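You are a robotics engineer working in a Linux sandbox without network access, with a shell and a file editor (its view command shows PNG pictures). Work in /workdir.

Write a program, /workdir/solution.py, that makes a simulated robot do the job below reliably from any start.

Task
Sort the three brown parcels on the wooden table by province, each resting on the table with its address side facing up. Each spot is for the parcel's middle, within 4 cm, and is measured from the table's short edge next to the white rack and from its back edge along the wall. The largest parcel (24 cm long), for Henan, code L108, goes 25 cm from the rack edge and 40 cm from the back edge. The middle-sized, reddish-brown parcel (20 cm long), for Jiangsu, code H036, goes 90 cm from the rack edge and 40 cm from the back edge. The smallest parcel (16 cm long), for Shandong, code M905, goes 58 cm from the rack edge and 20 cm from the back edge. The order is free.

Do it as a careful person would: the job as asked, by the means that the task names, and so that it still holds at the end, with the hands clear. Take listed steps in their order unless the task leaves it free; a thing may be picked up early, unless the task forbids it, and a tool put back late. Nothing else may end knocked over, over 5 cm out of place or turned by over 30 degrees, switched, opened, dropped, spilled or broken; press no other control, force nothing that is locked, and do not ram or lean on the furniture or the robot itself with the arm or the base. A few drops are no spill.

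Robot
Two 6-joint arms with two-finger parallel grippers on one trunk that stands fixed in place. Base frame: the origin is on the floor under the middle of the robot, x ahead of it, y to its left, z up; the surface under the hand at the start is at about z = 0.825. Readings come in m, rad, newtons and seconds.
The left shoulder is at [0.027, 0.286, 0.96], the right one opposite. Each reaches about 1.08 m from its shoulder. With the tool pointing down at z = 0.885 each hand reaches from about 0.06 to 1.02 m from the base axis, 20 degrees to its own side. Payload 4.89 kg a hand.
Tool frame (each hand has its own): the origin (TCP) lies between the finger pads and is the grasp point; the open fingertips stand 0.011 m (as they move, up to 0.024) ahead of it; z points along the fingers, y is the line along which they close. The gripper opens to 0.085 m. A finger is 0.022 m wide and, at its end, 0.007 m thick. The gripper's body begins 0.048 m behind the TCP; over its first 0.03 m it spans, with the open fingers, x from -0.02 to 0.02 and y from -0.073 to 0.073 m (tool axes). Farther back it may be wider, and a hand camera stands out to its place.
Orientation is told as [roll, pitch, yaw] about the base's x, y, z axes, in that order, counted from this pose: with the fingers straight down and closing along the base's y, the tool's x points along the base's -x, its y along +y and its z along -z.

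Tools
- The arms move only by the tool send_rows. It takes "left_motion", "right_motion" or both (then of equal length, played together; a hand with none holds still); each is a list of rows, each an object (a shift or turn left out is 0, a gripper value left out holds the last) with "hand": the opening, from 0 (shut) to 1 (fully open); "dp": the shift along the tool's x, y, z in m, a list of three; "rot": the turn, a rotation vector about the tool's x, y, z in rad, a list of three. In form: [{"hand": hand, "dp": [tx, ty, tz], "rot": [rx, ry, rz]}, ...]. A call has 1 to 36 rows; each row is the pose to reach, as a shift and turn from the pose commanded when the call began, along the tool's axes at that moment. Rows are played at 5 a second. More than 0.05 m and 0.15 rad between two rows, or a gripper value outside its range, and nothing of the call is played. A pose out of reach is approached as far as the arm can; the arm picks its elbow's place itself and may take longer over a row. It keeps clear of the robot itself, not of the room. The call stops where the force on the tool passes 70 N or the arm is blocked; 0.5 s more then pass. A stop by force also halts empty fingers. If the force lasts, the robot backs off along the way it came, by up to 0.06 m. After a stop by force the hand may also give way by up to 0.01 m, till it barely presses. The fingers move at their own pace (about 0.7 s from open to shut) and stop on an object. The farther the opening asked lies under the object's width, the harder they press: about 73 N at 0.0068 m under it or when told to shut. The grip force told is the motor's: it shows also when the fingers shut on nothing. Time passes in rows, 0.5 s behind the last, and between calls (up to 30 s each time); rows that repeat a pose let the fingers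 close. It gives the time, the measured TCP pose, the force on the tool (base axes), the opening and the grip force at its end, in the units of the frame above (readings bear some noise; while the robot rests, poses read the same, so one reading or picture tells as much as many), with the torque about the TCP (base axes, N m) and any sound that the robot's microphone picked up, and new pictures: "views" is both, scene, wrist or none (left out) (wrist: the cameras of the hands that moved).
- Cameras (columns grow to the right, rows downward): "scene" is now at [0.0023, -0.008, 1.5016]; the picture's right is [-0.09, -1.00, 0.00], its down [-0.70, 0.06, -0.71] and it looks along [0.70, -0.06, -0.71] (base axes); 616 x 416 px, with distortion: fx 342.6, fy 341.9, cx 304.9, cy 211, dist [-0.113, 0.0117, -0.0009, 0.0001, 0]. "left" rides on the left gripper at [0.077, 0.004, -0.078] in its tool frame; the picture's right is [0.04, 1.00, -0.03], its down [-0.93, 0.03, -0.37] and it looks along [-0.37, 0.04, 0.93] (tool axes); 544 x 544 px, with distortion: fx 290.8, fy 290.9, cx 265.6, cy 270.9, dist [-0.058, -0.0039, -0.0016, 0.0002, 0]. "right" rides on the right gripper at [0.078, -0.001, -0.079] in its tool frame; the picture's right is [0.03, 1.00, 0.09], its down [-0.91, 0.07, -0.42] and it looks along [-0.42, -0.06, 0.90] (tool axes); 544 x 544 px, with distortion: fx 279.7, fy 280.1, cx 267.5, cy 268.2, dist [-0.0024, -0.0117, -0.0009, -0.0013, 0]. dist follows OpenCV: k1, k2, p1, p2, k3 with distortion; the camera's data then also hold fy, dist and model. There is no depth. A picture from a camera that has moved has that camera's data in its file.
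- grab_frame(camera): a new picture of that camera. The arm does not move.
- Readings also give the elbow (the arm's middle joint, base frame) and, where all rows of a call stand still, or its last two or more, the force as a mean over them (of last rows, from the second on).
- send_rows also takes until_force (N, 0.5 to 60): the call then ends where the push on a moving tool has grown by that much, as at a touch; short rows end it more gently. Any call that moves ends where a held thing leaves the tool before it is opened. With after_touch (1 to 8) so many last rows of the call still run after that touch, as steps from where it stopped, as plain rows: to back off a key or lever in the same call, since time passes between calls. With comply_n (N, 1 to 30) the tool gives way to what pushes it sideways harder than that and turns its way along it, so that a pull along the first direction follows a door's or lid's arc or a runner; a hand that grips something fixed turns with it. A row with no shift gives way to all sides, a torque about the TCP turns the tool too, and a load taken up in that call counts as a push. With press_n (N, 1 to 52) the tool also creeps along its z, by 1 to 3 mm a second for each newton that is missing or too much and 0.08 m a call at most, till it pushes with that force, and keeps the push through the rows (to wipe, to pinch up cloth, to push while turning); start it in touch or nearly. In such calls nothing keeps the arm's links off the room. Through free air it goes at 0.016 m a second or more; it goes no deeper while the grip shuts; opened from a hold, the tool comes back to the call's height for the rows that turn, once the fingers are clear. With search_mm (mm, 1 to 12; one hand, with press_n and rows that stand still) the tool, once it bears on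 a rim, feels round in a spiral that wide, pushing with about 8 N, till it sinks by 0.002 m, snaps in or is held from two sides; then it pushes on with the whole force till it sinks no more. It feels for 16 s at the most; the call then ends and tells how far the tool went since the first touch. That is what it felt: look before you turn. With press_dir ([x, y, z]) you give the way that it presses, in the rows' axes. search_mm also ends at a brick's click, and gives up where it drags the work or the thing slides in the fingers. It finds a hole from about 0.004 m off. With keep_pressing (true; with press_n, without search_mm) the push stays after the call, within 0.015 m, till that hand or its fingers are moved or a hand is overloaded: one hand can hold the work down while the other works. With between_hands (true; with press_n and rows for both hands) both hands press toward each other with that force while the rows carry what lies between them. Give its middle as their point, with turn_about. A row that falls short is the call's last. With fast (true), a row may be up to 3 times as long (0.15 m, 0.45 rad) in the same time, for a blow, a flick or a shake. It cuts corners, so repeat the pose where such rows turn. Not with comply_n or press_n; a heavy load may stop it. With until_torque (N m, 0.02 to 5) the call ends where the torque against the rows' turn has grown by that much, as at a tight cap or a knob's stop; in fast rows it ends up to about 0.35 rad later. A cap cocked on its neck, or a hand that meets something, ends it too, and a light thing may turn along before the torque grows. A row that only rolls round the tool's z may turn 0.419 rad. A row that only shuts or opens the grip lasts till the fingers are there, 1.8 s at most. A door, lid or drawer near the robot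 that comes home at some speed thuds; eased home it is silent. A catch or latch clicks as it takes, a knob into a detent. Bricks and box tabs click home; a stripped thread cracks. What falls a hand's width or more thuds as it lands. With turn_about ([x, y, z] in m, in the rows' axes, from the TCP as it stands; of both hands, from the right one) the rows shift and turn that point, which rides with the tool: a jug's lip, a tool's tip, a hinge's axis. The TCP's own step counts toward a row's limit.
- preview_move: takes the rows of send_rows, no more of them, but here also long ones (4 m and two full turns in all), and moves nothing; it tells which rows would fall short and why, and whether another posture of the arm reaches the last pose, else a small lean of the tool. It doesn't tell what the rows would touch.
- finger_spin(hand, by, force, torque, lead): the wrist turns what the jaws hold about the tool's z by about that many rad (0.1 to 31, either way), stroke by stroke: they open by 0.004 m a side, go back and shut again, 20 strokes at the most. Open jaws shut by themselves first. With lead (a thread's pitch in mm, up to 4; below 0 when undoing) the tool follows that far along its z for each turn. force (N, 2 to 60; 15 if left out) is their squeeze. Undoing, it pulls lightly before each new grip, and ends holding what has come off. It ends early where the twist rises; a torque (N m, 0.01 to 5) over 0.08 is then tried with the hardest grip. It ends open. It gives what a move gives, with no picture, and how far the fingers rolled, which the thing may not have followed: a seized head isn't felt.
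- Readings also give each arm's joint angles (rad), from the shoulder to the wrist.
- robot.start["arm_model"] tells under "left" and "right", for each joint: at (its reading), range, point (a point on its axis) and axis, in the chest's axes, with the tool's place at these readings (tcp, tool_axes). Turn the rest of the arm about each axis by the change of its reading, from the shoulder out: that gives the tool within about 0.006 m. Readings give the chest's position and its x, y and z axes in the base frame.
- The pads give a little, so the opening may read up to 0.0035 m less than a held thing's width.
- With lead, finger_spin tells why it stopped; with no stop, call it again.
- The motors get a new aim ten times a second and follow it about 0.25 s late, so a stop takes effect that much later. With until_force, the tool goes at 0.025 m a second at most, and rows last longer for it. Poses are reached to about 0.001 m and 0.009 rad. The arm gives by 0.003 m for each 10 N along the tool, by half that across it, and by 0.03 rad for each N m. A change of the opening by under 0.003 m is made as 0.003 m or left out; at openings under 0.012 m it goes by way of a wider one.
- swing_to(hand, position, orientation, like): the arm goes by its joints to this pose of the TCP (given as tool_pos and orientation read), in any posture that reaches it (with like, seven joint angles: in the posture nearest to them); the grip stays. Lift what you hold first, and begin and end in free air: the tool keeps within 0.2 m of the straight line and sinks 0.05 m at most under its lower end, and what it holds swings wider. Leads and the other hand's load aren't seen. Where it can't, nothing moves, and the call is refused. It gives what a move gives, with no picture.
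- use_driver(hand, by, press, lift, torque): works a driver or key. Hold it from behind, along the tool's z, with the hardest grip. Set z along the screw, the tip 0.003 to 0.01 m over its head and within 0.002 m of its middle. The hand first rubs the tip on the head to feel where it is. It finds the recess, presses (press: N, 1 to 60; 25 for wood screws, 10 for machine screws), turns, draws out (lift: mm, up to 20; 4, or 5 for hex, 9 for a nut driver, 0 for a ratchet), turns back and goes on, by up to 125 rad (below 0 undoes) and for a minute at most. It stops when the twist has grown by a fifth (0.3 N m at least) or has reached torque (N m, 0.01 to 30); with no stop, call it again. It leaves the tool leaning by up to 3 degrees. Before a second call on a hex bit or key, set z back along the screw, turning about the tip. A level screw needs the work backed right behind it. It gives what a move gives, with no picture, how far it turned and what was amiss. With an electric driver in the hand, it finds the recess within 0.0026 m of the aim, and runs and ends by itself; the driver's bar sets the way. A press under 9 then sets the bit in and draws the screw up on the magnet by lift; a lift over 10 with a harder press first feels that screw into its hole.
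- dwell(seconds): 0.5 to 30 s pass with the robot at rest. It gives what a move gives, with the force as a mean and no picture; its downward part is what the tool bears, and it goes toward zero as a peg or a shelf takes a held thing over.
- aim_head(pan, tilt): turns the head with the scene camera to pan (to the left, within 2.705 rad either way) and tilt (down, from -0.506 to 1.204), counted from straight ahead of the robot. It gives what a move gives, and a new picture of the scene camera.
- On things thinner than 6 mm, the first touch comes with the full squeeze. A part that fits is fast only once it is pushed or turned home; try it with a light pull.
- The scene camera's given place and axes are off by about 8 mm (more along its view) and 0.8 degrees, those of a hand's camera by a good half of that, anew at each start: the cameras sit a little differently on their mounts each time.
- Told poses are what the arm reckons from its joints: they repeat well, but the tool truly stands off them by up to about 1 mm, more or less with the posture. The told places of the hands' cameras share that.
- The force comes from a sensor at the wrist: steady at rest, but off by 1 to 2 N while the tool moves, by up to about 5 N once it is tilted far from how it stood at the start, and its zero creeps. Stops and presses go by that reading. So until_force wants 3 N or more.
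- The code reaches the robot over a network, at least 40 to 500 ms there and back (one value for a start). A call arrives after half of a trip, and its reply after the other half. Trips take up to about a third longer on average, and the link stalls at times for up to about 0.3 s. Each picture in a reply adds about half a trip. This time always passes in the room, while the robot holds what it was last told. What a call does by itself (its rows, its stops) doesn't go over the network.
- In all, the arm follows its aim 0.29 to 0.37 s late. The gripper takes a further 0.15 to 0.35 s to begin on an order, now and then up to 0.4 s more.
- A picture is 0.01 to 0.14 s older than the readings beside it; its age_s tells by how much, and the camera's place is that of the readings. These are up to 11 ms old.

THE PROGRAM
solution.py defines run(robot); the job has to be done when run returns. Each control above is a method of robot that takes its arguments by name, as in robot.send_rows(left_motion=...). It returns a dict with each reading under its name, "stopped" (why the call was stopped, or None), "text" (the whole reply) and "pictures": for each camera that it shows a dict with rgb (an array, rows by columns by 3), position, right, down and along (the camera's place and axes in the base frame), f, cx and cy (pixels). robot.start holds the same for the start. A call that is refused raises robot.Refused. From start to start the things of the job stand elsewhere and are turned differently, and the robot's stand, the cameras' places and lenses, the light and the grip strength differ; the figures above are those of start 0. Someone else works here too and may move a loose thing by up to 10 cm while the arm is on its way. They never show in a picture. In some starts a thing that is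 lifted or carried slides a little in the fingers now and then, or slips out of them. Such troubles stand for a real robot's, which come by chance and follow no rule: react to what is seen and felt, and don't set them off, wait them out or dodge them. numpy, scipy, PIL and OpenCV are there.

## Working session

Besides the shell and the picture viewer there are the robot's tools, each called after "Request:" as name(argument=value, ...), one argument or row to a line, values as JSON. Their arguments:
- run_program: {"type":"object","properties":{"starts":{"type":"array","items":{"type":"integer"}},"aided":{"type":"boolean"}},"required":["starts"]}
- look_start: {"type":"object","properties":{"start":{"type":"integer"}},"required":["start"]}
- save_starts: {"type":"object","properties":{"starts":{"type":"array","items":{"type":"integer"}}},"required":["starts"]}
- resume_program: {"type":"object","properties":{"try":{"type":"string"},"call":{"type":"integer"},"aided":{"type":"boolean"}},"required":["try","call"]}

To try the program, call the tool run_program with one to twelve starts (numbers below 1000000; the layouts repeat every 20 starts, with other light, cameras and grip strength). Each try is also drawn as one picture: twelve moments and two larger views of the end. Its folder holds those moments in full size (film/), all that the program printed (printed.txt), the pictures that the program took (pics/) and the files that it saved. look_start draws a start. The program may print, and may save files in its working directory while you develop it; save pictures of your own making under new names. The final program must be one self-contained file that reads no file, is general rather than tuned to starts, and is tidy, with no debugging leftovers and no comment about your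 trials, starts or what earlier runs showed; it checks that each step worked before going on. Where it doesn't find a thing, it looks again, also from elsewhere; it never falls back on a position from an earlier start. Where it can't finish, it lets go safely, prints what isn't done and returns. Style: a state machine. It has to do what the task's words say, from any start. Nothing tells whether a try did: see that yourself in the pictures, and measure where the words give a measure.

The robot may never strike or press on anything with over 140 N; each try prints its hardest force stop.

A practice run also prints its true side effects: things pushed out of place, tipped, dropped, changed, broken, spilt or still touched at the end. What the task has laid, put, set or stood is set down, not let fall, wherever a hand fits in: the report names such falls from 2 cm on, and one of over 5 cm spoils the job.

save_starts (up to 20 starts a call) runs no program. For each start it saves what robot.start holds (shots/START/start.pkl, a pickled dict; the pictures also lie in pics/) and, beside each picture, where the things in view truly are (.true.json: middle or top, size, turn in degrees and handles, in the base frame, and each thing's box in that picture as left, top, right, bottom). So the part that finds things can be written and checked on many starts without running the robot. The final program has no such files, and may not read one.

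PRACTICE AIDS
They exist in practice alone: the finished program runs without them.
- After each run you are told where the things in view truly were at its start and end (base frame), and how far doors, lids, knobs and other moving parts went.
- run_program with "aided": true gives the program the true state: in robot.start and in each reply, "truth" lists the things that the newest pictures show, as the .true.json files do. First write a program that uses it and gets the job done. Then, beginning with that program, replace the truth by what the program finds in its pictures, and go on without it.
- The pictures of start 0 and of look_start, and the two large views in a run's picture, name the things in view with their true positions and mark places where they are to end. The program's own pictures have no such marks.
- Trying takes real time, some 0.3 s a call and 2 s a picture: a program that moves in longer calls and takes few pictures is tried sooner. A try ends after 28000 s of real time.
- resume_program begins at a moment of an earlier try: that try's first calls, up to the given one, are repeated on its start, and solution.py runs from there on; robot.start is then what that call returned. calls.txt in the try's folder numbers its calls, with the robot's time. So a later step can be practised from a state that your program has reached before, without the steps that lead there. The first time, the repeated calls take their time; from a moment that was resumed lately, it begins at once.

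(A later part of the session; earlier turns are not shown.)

Request:
run_program(
  starts=[150,185,900003,900001,900002,900006],
  aided=true,
)

```text
start 150: the program ran to its end; ended at 318 s after 135 calls; force stops 0; side effects: none; picture: runs/026_start150/film.png
truly, at the start (base frame, m): parcel middle [0.701, -0.28, 0.809], turned 20.0 degrees; wooden table top [0.635, -0.094, 0.753], turned -95.0 degrees; parcel middle [0.759, 0.265, 0.813], turned -123.0 degrees; parcel middle [0.367, 0.113, 0.791], turned 54.0 degrees; roll of bin bags middle [0.751, -0.597, 0.848], turned 156.0 degrees
truly, at the end (base frame, m): parcel middle [0.56, -0.443, 0.809], turned 15.0 degrees; wooden table top [0.635, -0.094, 0.753], turned -95.0 degrees; parcel middle [0.609, 0.205, 0.813], turned -117.0 degrees; parcel middle [0.783, -0.13, 0.791], turned 57.0 degrees
PARK: forced
  t70 est H(-1,-4,0) J(4,0,-2) S(-6,-1,1) -> H r 17cm/0 tilt0 cpu2 end H(0,-3,0) F4
  t124 est H(-2,-5,0) J(3,0,-2) S(-6,-1,1) -> H r 10cm/-3 tilt0 cpu0 end H(-2,0,0) F1
  t170 est H(-1,-10,0) J(4,0,-1) S(-6,-1,1) -> J l 13cm/0 tilt0 cpu0 end J(3,-2,0) F1
  t204 est H(-1,-11,0) J(1,-1,0) S(-6,-1,1) -> J l 9cm/8 tilt0 cpu0 end J(0,0,0) F1
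  t236 est H(-1,-10,0) J(1,0,0) S(-6,-1,1) -> S l 41cm/8 tilt0 cpu0 end S(-2,-6,0) F1
  t285 est H(0,-12,0) J(1,0,0) S(-2,-2,0) -> S l 7cm/-7 tilt0 cpu0 end S(0,0,0) F1
  t318 est H(-1,-11,0) J(1,-1,-1) S(-2,-2,1) 
Henan L108: address up, 1.1 cm from its spot
Jiangsu H036: address up, 0.2 cm from its spot
Shandong M905: address up, 0.3 cm from its spot

start 185: the program ran to its end; ended at 430 s after 183 calls; force stops 0; side effects: none; picture: runs/026_start185/film.png
truly, at the start (base frame, m): parcel middle [0.901, -0.23, 0.805], turned 167.0 degrees; wooden table top [0.672, 0.04, 0.749], turned -88.0 degrees; parcel middle [0.867, 0.39, 0.809], turned -33.0 degrees; parcel middle [0.59, 0.04, 0.786], turned 117.0 degrees; roll of bin bags middle [0.708, 0.582, 0.844], turned -113.0 degrees; pen pot middle [0.805, 0.188, 0.798], turned -166.0 degrees; kitchen roll middle [0.45, 0.514, 0.864], turned 68.0 degrees
truly, at the end (base frame, m): parcel middle [0.623, -0.307, 0.805], turned 176.0 degrees; wooden table top [0.672, 0.04, 0.749], turned -88.0 degrees; parcel middle [0.605, 0.336, 0.809], turned -73.0 degrees; parcel middle [0.814, 0.027, 0.786], turned 72.0 degrees
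PARK: forced
  t71 est H(-8,0,-1) J(-8,1,0) S(-8,0,0) -> H r 11cm/0 tilt22 cpu1 end H(-11,4,-2) F1
  t111 est H(-6,1,0) J(-9,0,0) S(-8,0,0) -> H r 24cm/8 tilt22 cpu0 end H(0,-2,0) F5
  t155 est H(-9,1,-1) J(-9,0,0) S(-8,0,0) -> J l 8cm/-8 tilt16 cpu0 end J(0,-1,-1) F1
  t195 est H(-8,1,-1) J(-8,1,0) S(-9,0,0) -> J l 20cm/-40 tilt0 cpu0 end J(0,18,-6) F1
  t241 est H(-8,1,-1) J(-8,-1,0) S(-8,0,0) -> J l 1cm/-1 tilt0 cpu0 end J(-7,-1,0) F2
  t272 est H(-8,1,-1) J(-9,0,0) S(-9,0,0) -> J l 1cm/0 tilt0 cpu0 end J(0,1,0) F3
  t318 est H(-8,1,-1) J(-8,0,0) S(-9,0,0) -> S l 4cm/0 tilt0 cpu0 end S(-8,-4,0) F1
  t350 est H(-8,1,-1) J(-7,-1,0) S(-9,-1,0) -> S l 21cm/-44 tilt0 cpu0 end S(4,17,0) F1
  t397 est H(-9,1,-1) J(-8,0,0) S(-10,0,0) -> S r 2cm/-2 tilt0 cpu0 end S(-10,3,0) F1
  t429 est H(-7,1,-1) J(-8,-1,0) S(-9,0,1) 
Henan L108: address up, 0.9 cm from its spot
Jiangsu H036: address up, 0.9 cm from its spot
Shandong M905: address up, 0.9 cm from its spot

start 900003: the program ran to its end; ended at 165 s after 36 calls; force stops 0; side effects: none; picture: runs/026_start900003/film.png
truly, at the start (base frame, m): parcel middle [0.829, -0.388, 0.818], turned 127.0 degrees; wooden table top [0.675, 0.05, 0.762], turned -88.0 degrees; parcel middle [0.828, 0.465, 0.822], turned -86.0 degrees; parcel middle [0.731, -0.028, 0.799], turned -35.0 degrees
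truly, at the end (base frame, m): parcel middle [0.829, -0.388, 0.818], turned 127.0 degrees; wooden table top [0.675, 0.05, 0.762], turned -88.0 degrees; parcel middle [0.828, 0.465, 0.822], turned -86.0 degrees; parcel middle [0.731, -0.028, 0.799], turned -35.0 degrees
PARK: forced
PARK: the right hand fell 26.3 cm short (stopped in row 24 (right hand): the force on the tool change)
PARK: the right hand fell 24.2 cm short (stopped in row 11 (right hand): the force on the tool change)
PARK: the right hand fell 23.4 cm short (stopped in row 7 (right hand): the force on the tool changed)
PARK: the right hand fell 22.7 cm short (stopped in row 7 (right hand): the force on the tool changed)
PARK: the right hand fell 22.6 cm short (stopped in row 4 (right hand): the force on the tool changed)
PARK: the right hand fell 22.4 cm short (stopped in row 4 (right hand): the force on the tool changed)
PARK: the right hand fell 22.2 cm short (stopped in row 5 (right hand): the force on the tool changed)
PARK: the right hand fell 22.1 cm short (stopped in row 4 (right hand): the force on the tool changed)
PARK: the right hand fell 22.0 cm short (stopped in row 3 (right hand): the force on the tool changed)
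PARK: the right hand fell 21.9 cm short (stopped in row 4 (right hand): the force on the tool changed)
PARK: the right hand fell 21.8 cm short (stopped in row 4 (right hand): the force on the tool changed)
PARK: the right hand fell 21.7 cm short (stopped in row 4 (right hand): the force on the tool changed)
PARK: the right hand fell 21.6 cm short (stopped in row 4 (right hand): the force on the tool changed)
PARK: the right hand fell 21.7 cm short (stopped in row 3 (right hand): the force on the tool changed)
PARK: the right hand fell 21.6 cm short (stopped in row 4 (right hand): the force on the tool changed)
PARK: the right hand fell 21.6 cm short (stopped in row 3 (right hand): the force on the tool changed)
NOT DONE: could not see where Henan L108 stands
NOT DONE: could not see where Jiangsu H036 stands
NOT DONE: could not see where Shandong M905 stands

start 900001: the program ran to its end; ended at 363 s after 136 calls; force stops 0; side effects: none; picture: runs/026_start900001/film.png
truly, at the start (base frame, m): parcel middle [0.856, -0.352, 0.805], turned 149.0 degrees; wooden table top [0.673, -0.079, 0.749], turned -94.0 degrees; parcel middle [0.782, 0.092, 0.809], turned 66.0 degrees; parcel middle [0.417, -0.062, 0.786], turned 12.0 degrees; kitchen roll middle [0.76, -0.589, 0.864], turned -10.0 degrees; pen pot middle [0.644, 0.454, 0.798], turned -179.0 degrees
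truly, at the end (base frame, m): parcel middle [0.597, -0.43, 0.805], turned 112.0 degrees; wooden table top [0.673, -0.079, 0.749], turned -94.0 degrees; parcel middle [0.64, 0.224, 0.809], turned 33.0 degrees; parcel middle [0.82, -0.109, 0.786], turned -24.0 degrees
PARK: forced
  t76 est H(-3,-3,-2) J(-2,-1,0) S(-5,-2,0) -> H r 11cm/0 tilt11 cpu1 APPROACH: Henan L108 is not where it was expected
  t109 est H(-3,-3,-1) J(-4,0,0) S(-4,-2,0) -> H r 5cm/0 tilt11 cpu4 end H(-4,-3,0) F8
  t154 est H(-4,-3,0) J(-4,0,0) S(-4,-2,0) -> H r 26cm/-35 tilt0 cpu1 end H(0,0,0) F5
  t220 est H(-4,-2,-1) J(-4,0,0) S(-5,-2,-1) -> J l 18cm/-36 tilt11 cpu0 end J(11,2,-5) F6
  t268 est H(-4,-2,-1) J(-5,0,0) S(-5,-2,-1) -> J l 2cm/-1 tilt0 cpu0 end J(-2,3,0) F4
  t301 est H(-4,-2,-1) J(-5,1,0) S(-5,-2,-1) -> S r 40cm/-35 tilt0 cpu0 end S(-1,-5,0) F1
  t361 est H(-4,-2,-1) J(-5,1,0) S(-4,-3,0) 
Henan L108: address up, 0.5 cm from its spot
Jiangsu H036: address up, 0.8 cm from its spot
Shandong M905: address up, 0.2 cm from its spot

start 900002: the program ran to its end; ended at 314 s after 126 calls; force stops 0; side effects: none; picture: runs/026_start900002/film.png
truly, at the start (base frame, m): parcel middle [0.771, 0.09, 0.806], turned -97.0 degrees; wooden table top [0.636, 0.076, 0.75], turned -87.0 degrees; parcel middle [0.779, 0.488, 0.81], turned 8.0 degrees; parcel middle [0.484, 0.166, 0.788], turned 21.0 degrees; pen pot middle [0.892, -0.308, 0.799], turned 22.0 degrees
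truly, at the end (base frame, m): parcel middle [0.607, -0.273, 0.806], turned -131.0 degrees; wooden table top [0.636, 0.076, 0.75], turned -87.0 degrees; parcel middle [0.577, 0.37, 0.81], turned 53.0 degrees; parcel middle [0.787, 0.06, 0.788], turned -26.0 degrees
PARK: forced
  t86 est H(1,-1,0) J(4,4,0) S(-1,0,0) -> H r 40cm/-34 tilt25 cpu2 [stop [-0.9, 0.4, 0.3]] end H(0,-1,0) F8
  t144 est H(1,-1,-1) J(4,4,0) S(-1,0,0) -> S l 8cm/0 tilt0 cpu0 end S(-2,-1,0) F1
  t179 est H(1,-1,0) J(7,5,-2) S(-1,0,1) -> J l 24cm/47 tilt0 cpu0 end J(-5,3,0) F1
  t230 est H(0,-1,-1) J(0,3,0) S(-1,0,0) -> S l 26cm/-50 tilt0 cpu0 end S(2,5,0) F1
  t279 est H(1,-1,-1) J(0,3,0) S(-1,0,1) -> S l 1cm/0 tilt0 cpu0 end S(0,0,0) F0
  t313 est H(1,0,0) J(0,3,0) S(0,0,1) 
Henan L108: address up, 0.4 cm from its spot
Jiangsu H036: address up, 0.4 cm from its spot
Shandong M905: address up, 0.4 cm from its spot

start 900006: the program ran to its end; ended at 1069 s after 574 calls; force stops 0; side effects: none; picture: runs/026_start900006/film.png
truly, at the start (base frame, m): parcel middle [0.85, -0.343, 0.817], turned 45.0 degrees; wooden table top [0.646, 0.007, 0.76], turned -90.0 degrees; parcel middle [0.859, 0.316, 0.821], turned -29.0 degrees; parcel middle [0.616, 0.071, 0.798], turned 103.0 degrees; roll of bin bags middle [0.562, 0.55, 0.855], turned -72.0 degrees; kitchen roll middle [0.739, 0.505, 0.875], turned 88.0 degrees; pen pot middle [0.423, 0.523, 0.809], turned -63.0 degrees
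truly, at the end (base frame, m): parcel middle [0.606, -0.35, 0.817], turned 49.0 degrees; parcel middle [0.825, 0.321, 0.821], turned -3.0 degrees; parcel middle [0.633, -0.001, 0.798], turned 103.0 degrees
 J l 11cm/22 tilt0 cpu1 end J(-3,0,0) F11
  t603 est H(4,-3,-1) J(5,-3,1) S(3,-4,0) -> J l 22cm/1 tilt16 cpu0 [stop [1.0, -0.5, 1.0]] [stop [1.1, -1.5, 1.7]] PUSH: Jiangsu H036 does not slide on (stopped in row 6 (left hand): the force on the tool changed )
  t638 est H(4,-4,0) J(4,0,-1) S(4,-4,0) -> J l 22cm/7 tilt0 cpu0 [stop [0.9, -0.1, 0.1]] [stop [1.4, -1.1, -0.1]] PUSH: Jiangsu H036 does not slide on (stopped in row 6 (left hand): the force on the tool changed )
  t678 est H(3,-4,0) J(5,-1,1) S(4,-4,1) -> J l 2cm/5 tilt0 cpu0 end J(4,0,0) F7
  t711 est H(3,-4,0) J(5,-1,0) S(4,-4,1) -> J l 1cm/-1 tilt0 cpu0 end J(5,0,0) F9
  t744 est H(3,-4,0) J(7,-1,0) S(4,-4,1) -> J l 23cm/13 tilt0 cpu0 [stop [1.6, -2.2, -0.2]] [stop [0.5, -1.2, 0.0]] PUSH: Jiangsu H036 does not slide on (stopped in row 6 (left hand): the force on the tool changed )
  t782 est H(4,-3,-1) J(4,-2,0) S(3,-4,1) -> J l 22cm/12 tilt0 cpu0 [stop [0.7, -0.1, -1.0]] [stop [0.8, -0.8, -1.2]] PUSH: Jiangsu H036 does not slide on (stopped in row 6 (left hand): the force on the tool changed )
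  t824 est H(4,-4,0) J(3,0,0) S(4,-4,0) -> J l 22cm/14 tilt0 cpu0 [stop [1.3, -2.2, -0.3]] [stop [1.3, 0.0, -0.5]] PUSH: Jiangsu H036 does not slide on (stopped in row 6 (left hand): the force on the tool changed )
  t865 est H(3,-4,0) J(4,-1,0) S(3,-4,1) -> J l 2cm/5 tilt0 cpu0 [stop [-4.8, -1.7, 0.8]] PUSH: Jiangsu H036 does not slide on (stopped in row 8 (left hand): the force on the tool changed )
  t913 est H(4,-3,-1) J(4,-3,0) S(3,-4,0) -> J l 2cm/5 tilt0 cpu0 [stop [-3.0, -1.5, -1.7]] PUSH: Jiangsu H036 does not slide on (stopped in row 8 (left hand): the force on the tool changed )
  t946 est H(4,-4,0) J(3,0,0) S(4,-4,0) -> J l 22cm/16 tilt0 cpu0 [stop [0.5, 0.3, -0.7]] [stop [0.1, 0.3, -1.1]] PUSH: Jiangsu H036 does not slide on (stopped in row 6 (left hand): the force on the tool changed )
  t986 est H(3,-4,0) J(5,-1,0) S(4,-4,1) -> J l 22cm/15 tilt0 cpu0 [stop [1.7, -1.3, 0.1]] [stop [1.3, -2.2, -0.9]] PUSH: Jiangsu H036 does not slide on (stopped in row 6 (left hand): the force on the tool changed )
  t1027 est H(4,-4,-1) J(5,-2,0) S(4,-4,0) -> J l 22cm/13 tilt0 cpu0 [stop [0.5, -1.6, -0.2]] [stop [0.0, -0.5, -1.3]] PUSH: Jiangsu H036 does not slide on (stopped in row 7 (left hand): the force on the tool changed )
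  t1068 est H(4,-4,0) J(2,0,0) S(4,-4,0) 
Henan L108: address up, 1.1 cm from its spot
NOT DONE: Jiangsu H036 is 22.4 cm from its spot
NOT DONE: Shandong M905 is 16.6 cm from its spot
```

View /workdir/runs/026_start900003/film.png

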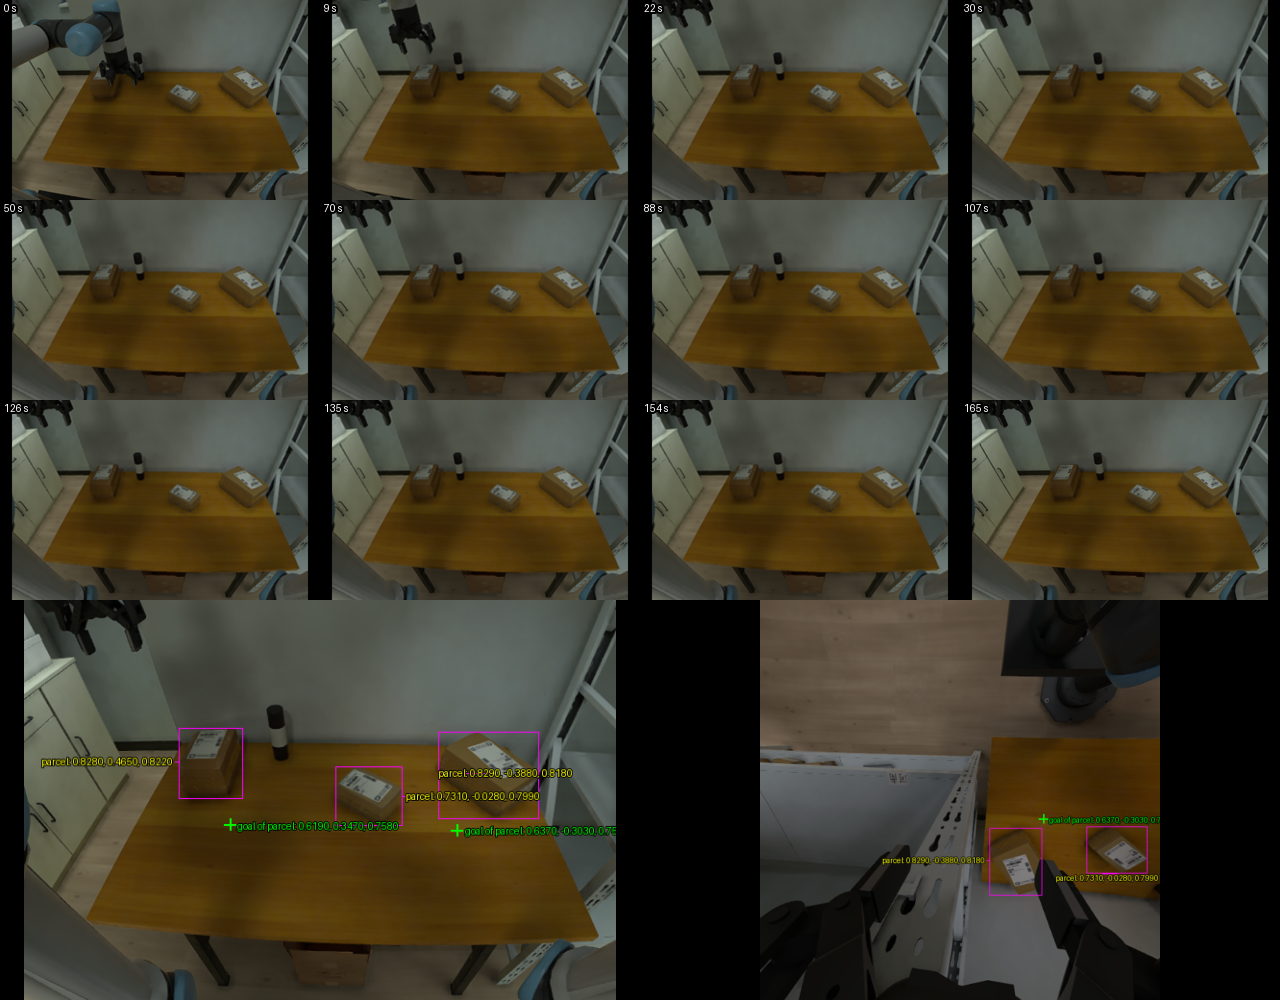

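```bash
cd /workdir/runs; head -18 026_start900006/printed.txt | cut -c1-230
```

```text
PARK: forced
  t66 est H(4,-4,0) J(5,-2,0) S(3,-3,0) -> H r 11cm/9 tilt16 cpu1 [stop [-0.1, -0.8, 0.4]] [stop [-0.6, -1.0, 0.5]] [stop [-0.9, -1.0, 0.7]] [stop [-0.7, -0.7, 0.7]] [stop [-0.4, -0.9, 0.5]] PUSH: Henan L108 does not slide on (sto
  t111 est H(3,-5,0) J(4,-2,0) S(3,-3,0) -> H r 19cm/28 tilt25 cpu0 [stop [0.4, -0.7, 2.5]] [stop [0.2, -0.8, 2.0]] [stop [-0.3, -1.4, 2.4]] [stop [0.4, -1.2, 2.2]] [stop [0.1, -1.2, 1.9]] [stop [-0.4, -1.0, 2.3]] [stop [-0.3, -1.
  t160 est H(3,-4,-1) J(4,-1,0) S(3,-3,0) -> H r 9cm/-8 tilt0 cpu1 [stop [0.1, -0.1, -0.2]] end H(7,-4,0) F8
  t207 est H(3,-4,-1) J(5,-1,0) S(3,-3,0) -> H r 11cm/-9 tilt0 cpu1 [stop [-0.5, 0.3, 0.4]] [stop [0.0, 0.2, 0.1]] end H(-3,3,0) F5
  t259 est H(3,-4,0) J(4,-1,0) S(4,-3,0) -> S l 7cm/0 tilt0 cpu0 [stop [-0.6, -0.4, -0.3]] end S(2,0,0) F7
  t292 est H(3,-4,0) J(4,-1,0) S(4,-4,1) -> J l 7cm/0 tilt0 cpu0 [stop [-0.9, -0.6, -0.3]] [stop [-0.6, -1.0, 0.4]] end J(3,-2,0) F6
  t335 est H(3,-3,0) J(4,-2,0) S(4,-4,0) -> J l 23cm/33 tilt11 cpu0 [stop [1.3, -3.3, 0.6]] [stop [1.4, -3.2, 2.1]] PUSH: Jiangsu H036 does not slide on (stopped in row 7 (left hand): the force on the tool changed )
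  t370 est H(4,-4,-1) J(4,-1,0) S(3,-4,0) -> J l 4cm/0 tilt0 cpu0 end J(6,-3,0) F5
  t401 est H(4,-3,-1) J(4,-3,0) S(3,-4,0) -> J l 22cm/13 tilt0 cpu0 [stop [1.2, -0.7, -0.8]] [stop [-0.2, -0.7, -1.0]] PUSH: Jiangsu H036 does not slide on (stopped in row 6 (left hand): the force on the tool changed )
  t434 est H(4,-4,0) J(5,0,0) S(4,-4,0) -> J l 4cm/0 tilt0 cpu0 [stop [-1.3, -0.2, -0.7]] end J(4,-2,0) F7
  t467 est H(4,-4,0) J(4,-1,0) S(4,-4,0) -> J l 1cm/0 tilt0 cpu0 end J(3,-2,0) F7
  t498 est H(4,-3,0) J(4,-1,0) S(4,-3,0) -> J l 22cm/-13 tilt0 cpu0 [stop [0.1, -0.8, -0.8]] [stop [0.2, -2.1, -1.2]] PUSH: Jiangsu H036 does not slide on (stopped in row 6 (left hand): the force on the tool changed )
  t531 est H(3,-3,0) J(4,-1,0) S(3,-3,1) -> J l 2cm/-5 tilt0 cpu1 [stop [-4.8, 0.5, 0.4]] PUSH: Jiangsu H036 does not slide on (stopped in row 8 (left hand): the force on the tool changed )
  t564 est H(5,-3,-1) J(5,-2,0) S(4,-3,0) -> J l 11cm/22 tilt0 cpu1 end J(-3,0,0) F11
  t603 est H(4,-3,-1) J(5,-3,1) S(3,-4,0) -> J l 22cm/1 tilt16 cpu0 [stop [1.0, -0.5, 1.0]] [stop [1.1, -1.5, 1.7]] PUSH: Jiangsu H036 does not slide on (stopped in row 6 (left hand): the force on the tool changed )
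  t638 est H(4,-4,0) J(4,0,-1) S(4,-4,0) -> J l 22cm/7 tilt0 cpu0 [stop [0.9, -0.1, 0.1]] [stop [1.4, -1.1, -0.1]] PUSH: Jiangsu H036 does not slide on (stopped in row 6 (left hand): the force on the tool changed )
  t678 est H(3,-4,0) J(5,-1,1) S(4,-4,1) -> J l 2cm/5 tilt0 cpu0 end J(4,0,0) F7
```

```bash
cd /workdir/dev && ls -la && cat build.sh && wc -l p*.py && cat p0.py p1.py
```

```text
total 7708
drwxr-xr-x 5 agent agent    4096 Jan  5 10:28 .
drwxr-xr-x 7 agent agent    4096 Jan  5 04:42 ..
-rw-r--r-- 1 agent agent     429 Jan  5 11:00 a.txt
-rw-r--r-- 1 agent agent     385 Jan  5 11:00 b.txt
drwxr-xr-x 2 agent agent    4096 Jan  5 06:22 bak
drwxr-xr-x 2 agent agent    4096 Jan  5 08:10 bak2
drwxr-xr-x 2 agent agent    4096 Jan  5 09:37 bak3
-rwxr-xr-x 1 agent agent     186 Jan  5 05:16 build.sh
-rw-r--r-- 1 agent agent    1913 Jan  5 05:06 common.py
-rw-r--r-- 1 agent agent     817 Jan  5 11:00 e.py
-rw-r--r-- 1 agent agent     278 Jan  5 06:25 ed.py
-rw-r--r-- 1 agent agent    2031 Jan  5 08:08 h.py
-rw-r--r-- 1 agent agent    1583 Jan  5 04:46 lib0.py
-rw-r--r-- 1 agent agent    2411 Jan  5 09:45 logger.py
-rw-r--r-- 1 agent agent 1969110 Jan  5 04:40 m0.png
-rw-r--r-- 1 agent agent 2024687 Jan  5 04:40 m12.png
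-rw-r--r-- 1 agent agent  662259 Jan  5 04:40 m18.png
-rw-r--r-- 1 agent agent 1944597 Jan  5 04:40 m6.png
-rw-r--r-- 1 agent agent    5709 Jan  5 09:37 p0_head.py
-rw-r--r-- 1 agent agent   16433 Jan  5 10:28 p1_see.py
-rw-r--r-- 1 agent agent    8828 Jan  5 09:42 p2_arm.py
-rw-r--r-- 1 agent agent   14410 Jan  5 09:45 p3_plan.py
-rw-r--r-- 1 agent agent   14539 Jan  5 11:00 p4_machine.py
-rw-r--r-- 1 agent agent    1140 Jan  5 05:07 t1.py
-rw-r--r-- 1 agent agent    3783 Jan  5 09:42 t10.py
-rw-r--r-- 1 agent agent     940 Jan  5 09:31 t11.py
-rw-r--r-- 1 agent agent     629 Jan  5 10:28 t12.py
-rw-r--r-- 1 agent agent     450 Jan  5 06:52 t2.py
-rw-r--r-- 1 agent agent    2815 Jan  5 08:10 t3.py
-rw-r--r-- 1 agent agent     755 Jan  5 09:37 t4.py
-rw-r--r-- 1 agent agent    1204 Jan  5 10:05 t5.py
-rw-r--r-- 1 agent agent     975 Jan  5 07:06 t6.py
-rw-r--r-- 1 agent agent     647 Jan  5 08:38 t7.py
-rw-r--r-- 1 agent agent     507 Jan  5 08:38 t8.py
-rw-r--r-- 1 agent agent     372 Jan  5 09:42 t9.py
-rw-r--r-- 1 agent agent 1097883 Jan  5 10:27 v.png
-rw-r--r-- 1 agent agent    1445 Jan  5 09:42 why.py
#!/bin/bash
cd /workdir/dev
cat p[0-9]_*.py > ../solution.py
if [ "$1" = dev ]; then cat logger.py >> ../solution.py; fi
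python3 -c "import ast;ast.parse(open('../solution.py').read())"
  151 p0_head.py
  318 p1_see.py
  167 p2_arm.py
  281 p3_plan.py
  308 p4_machine.py
 1225 totalcat: p0.py: No such file or directory
cat: p1.py: No such file or directory
```

```bash
cd /workdir/dev && cat p2.py
```

```text
cat: p2.py: No such file or directory
```

```bash
cd /workdir/dev && cat p3.py
```

```text
cat: p3.py: No such file or directory
```

```bash
cd /workdir/dev && cat p4.py; cat logger.py
```

```text
import pickle as _pk, time as _time
class _Dev(Sorter):
    log=[]
    def tr(self):
        out={}
        for x in self.reading.get('truth',[]):
            if x['name']=='parcel': out[min(SIZES,key=lambda n:abs(SIZES[n][0]-max(x['size'])))]=x
        return out
    def errs(self,only=None):
        T=self.tr()
        return ' '.join('%s(%d,%d,%d%s)'%(n[0],*(1000*(p.xy-T[n]['centre'][:2])),(np.degrees(p.yaw)-T[n]['yaw'])%180-90,' TILT%d'%T[n]['tilt'] if T[n]['tilt'] else '') for n,p in self.parcels.items() if n in T and only in(None,n))
    def look(self,close_up=False):
        import sys
        centres, radii = zip(*(self.arm_balls(hand) for hand in HANDS))
        balls = np.vstack(centres), np.concatenate(radii)
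        pics={c:self.robot.grab_frame(camera=c)["pictures"][c] for c in self.mounts}
        V={c:View(pics[c],m,balls,self.tones[c] if close_up else None) for c,m in self.mounts.items()}
        self.tones={c:v.tones for c,v in V.items()}
        self.log.append(dict(who=sys._getframe(1).f_code.co_name,pics=pics,balls=balls,mounts=dict(self.mounts),truth=self.reading.get('truth'),time=self.reading['time'],tones=self.tones,
            table=self.table and vars(self.table),parcels={n:vars(p) for n,p in self.parcels.items()},stroke=self.stroke and dict(name=self.stroke.name,track=self.stroke.track,hand=self.stroke.hand,contact=vars(self.stroke.contact))))
        return V
    def play(self,hand,poses,opening=None,**g):
        r=super().play(hand,poses,opening,**g)
        if r and self.stroke: print('[stop',self.reading[hand+'_ft_force'],end='] ')
        return r and r[:60]
    def plan(self):
        t=_time.process_time(); print('  t%.0f est'%self.reading['time'],self.errs(),end=' ')
        r=super().plan()
        if r is State.APPROACH:
            s=self.stroke;c=s.contact
            print('-> %s %s %dcm/%d tilt%d cpu%d'%(s.name[0],s.hand[0]+' nudge'*bool(c.opening<.03),100*np.linalg.norm((s.track[-1]-s.track[0])[:2]),np.degrees(s.track[-1,2]-s.track[0,2]),np.degrees(c.tilt),_time.process_time()-t),end=' ')
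        else: print()
        return r
    def push(self):
        r=super().push()
        if r is State.WITHDRAW: print('end',self.errs(self.stroke.name),'F%.0f'%np.linalg.norm(self.reading[self.stroke.hand+'_ft_force']))
        return r
def run(robot):
    s=_Dev(robot)
    try: s.run()
    finally: _pk.dump(s.log,open('log.pkl','wb'))cat: p4.py: No such file or directory
```

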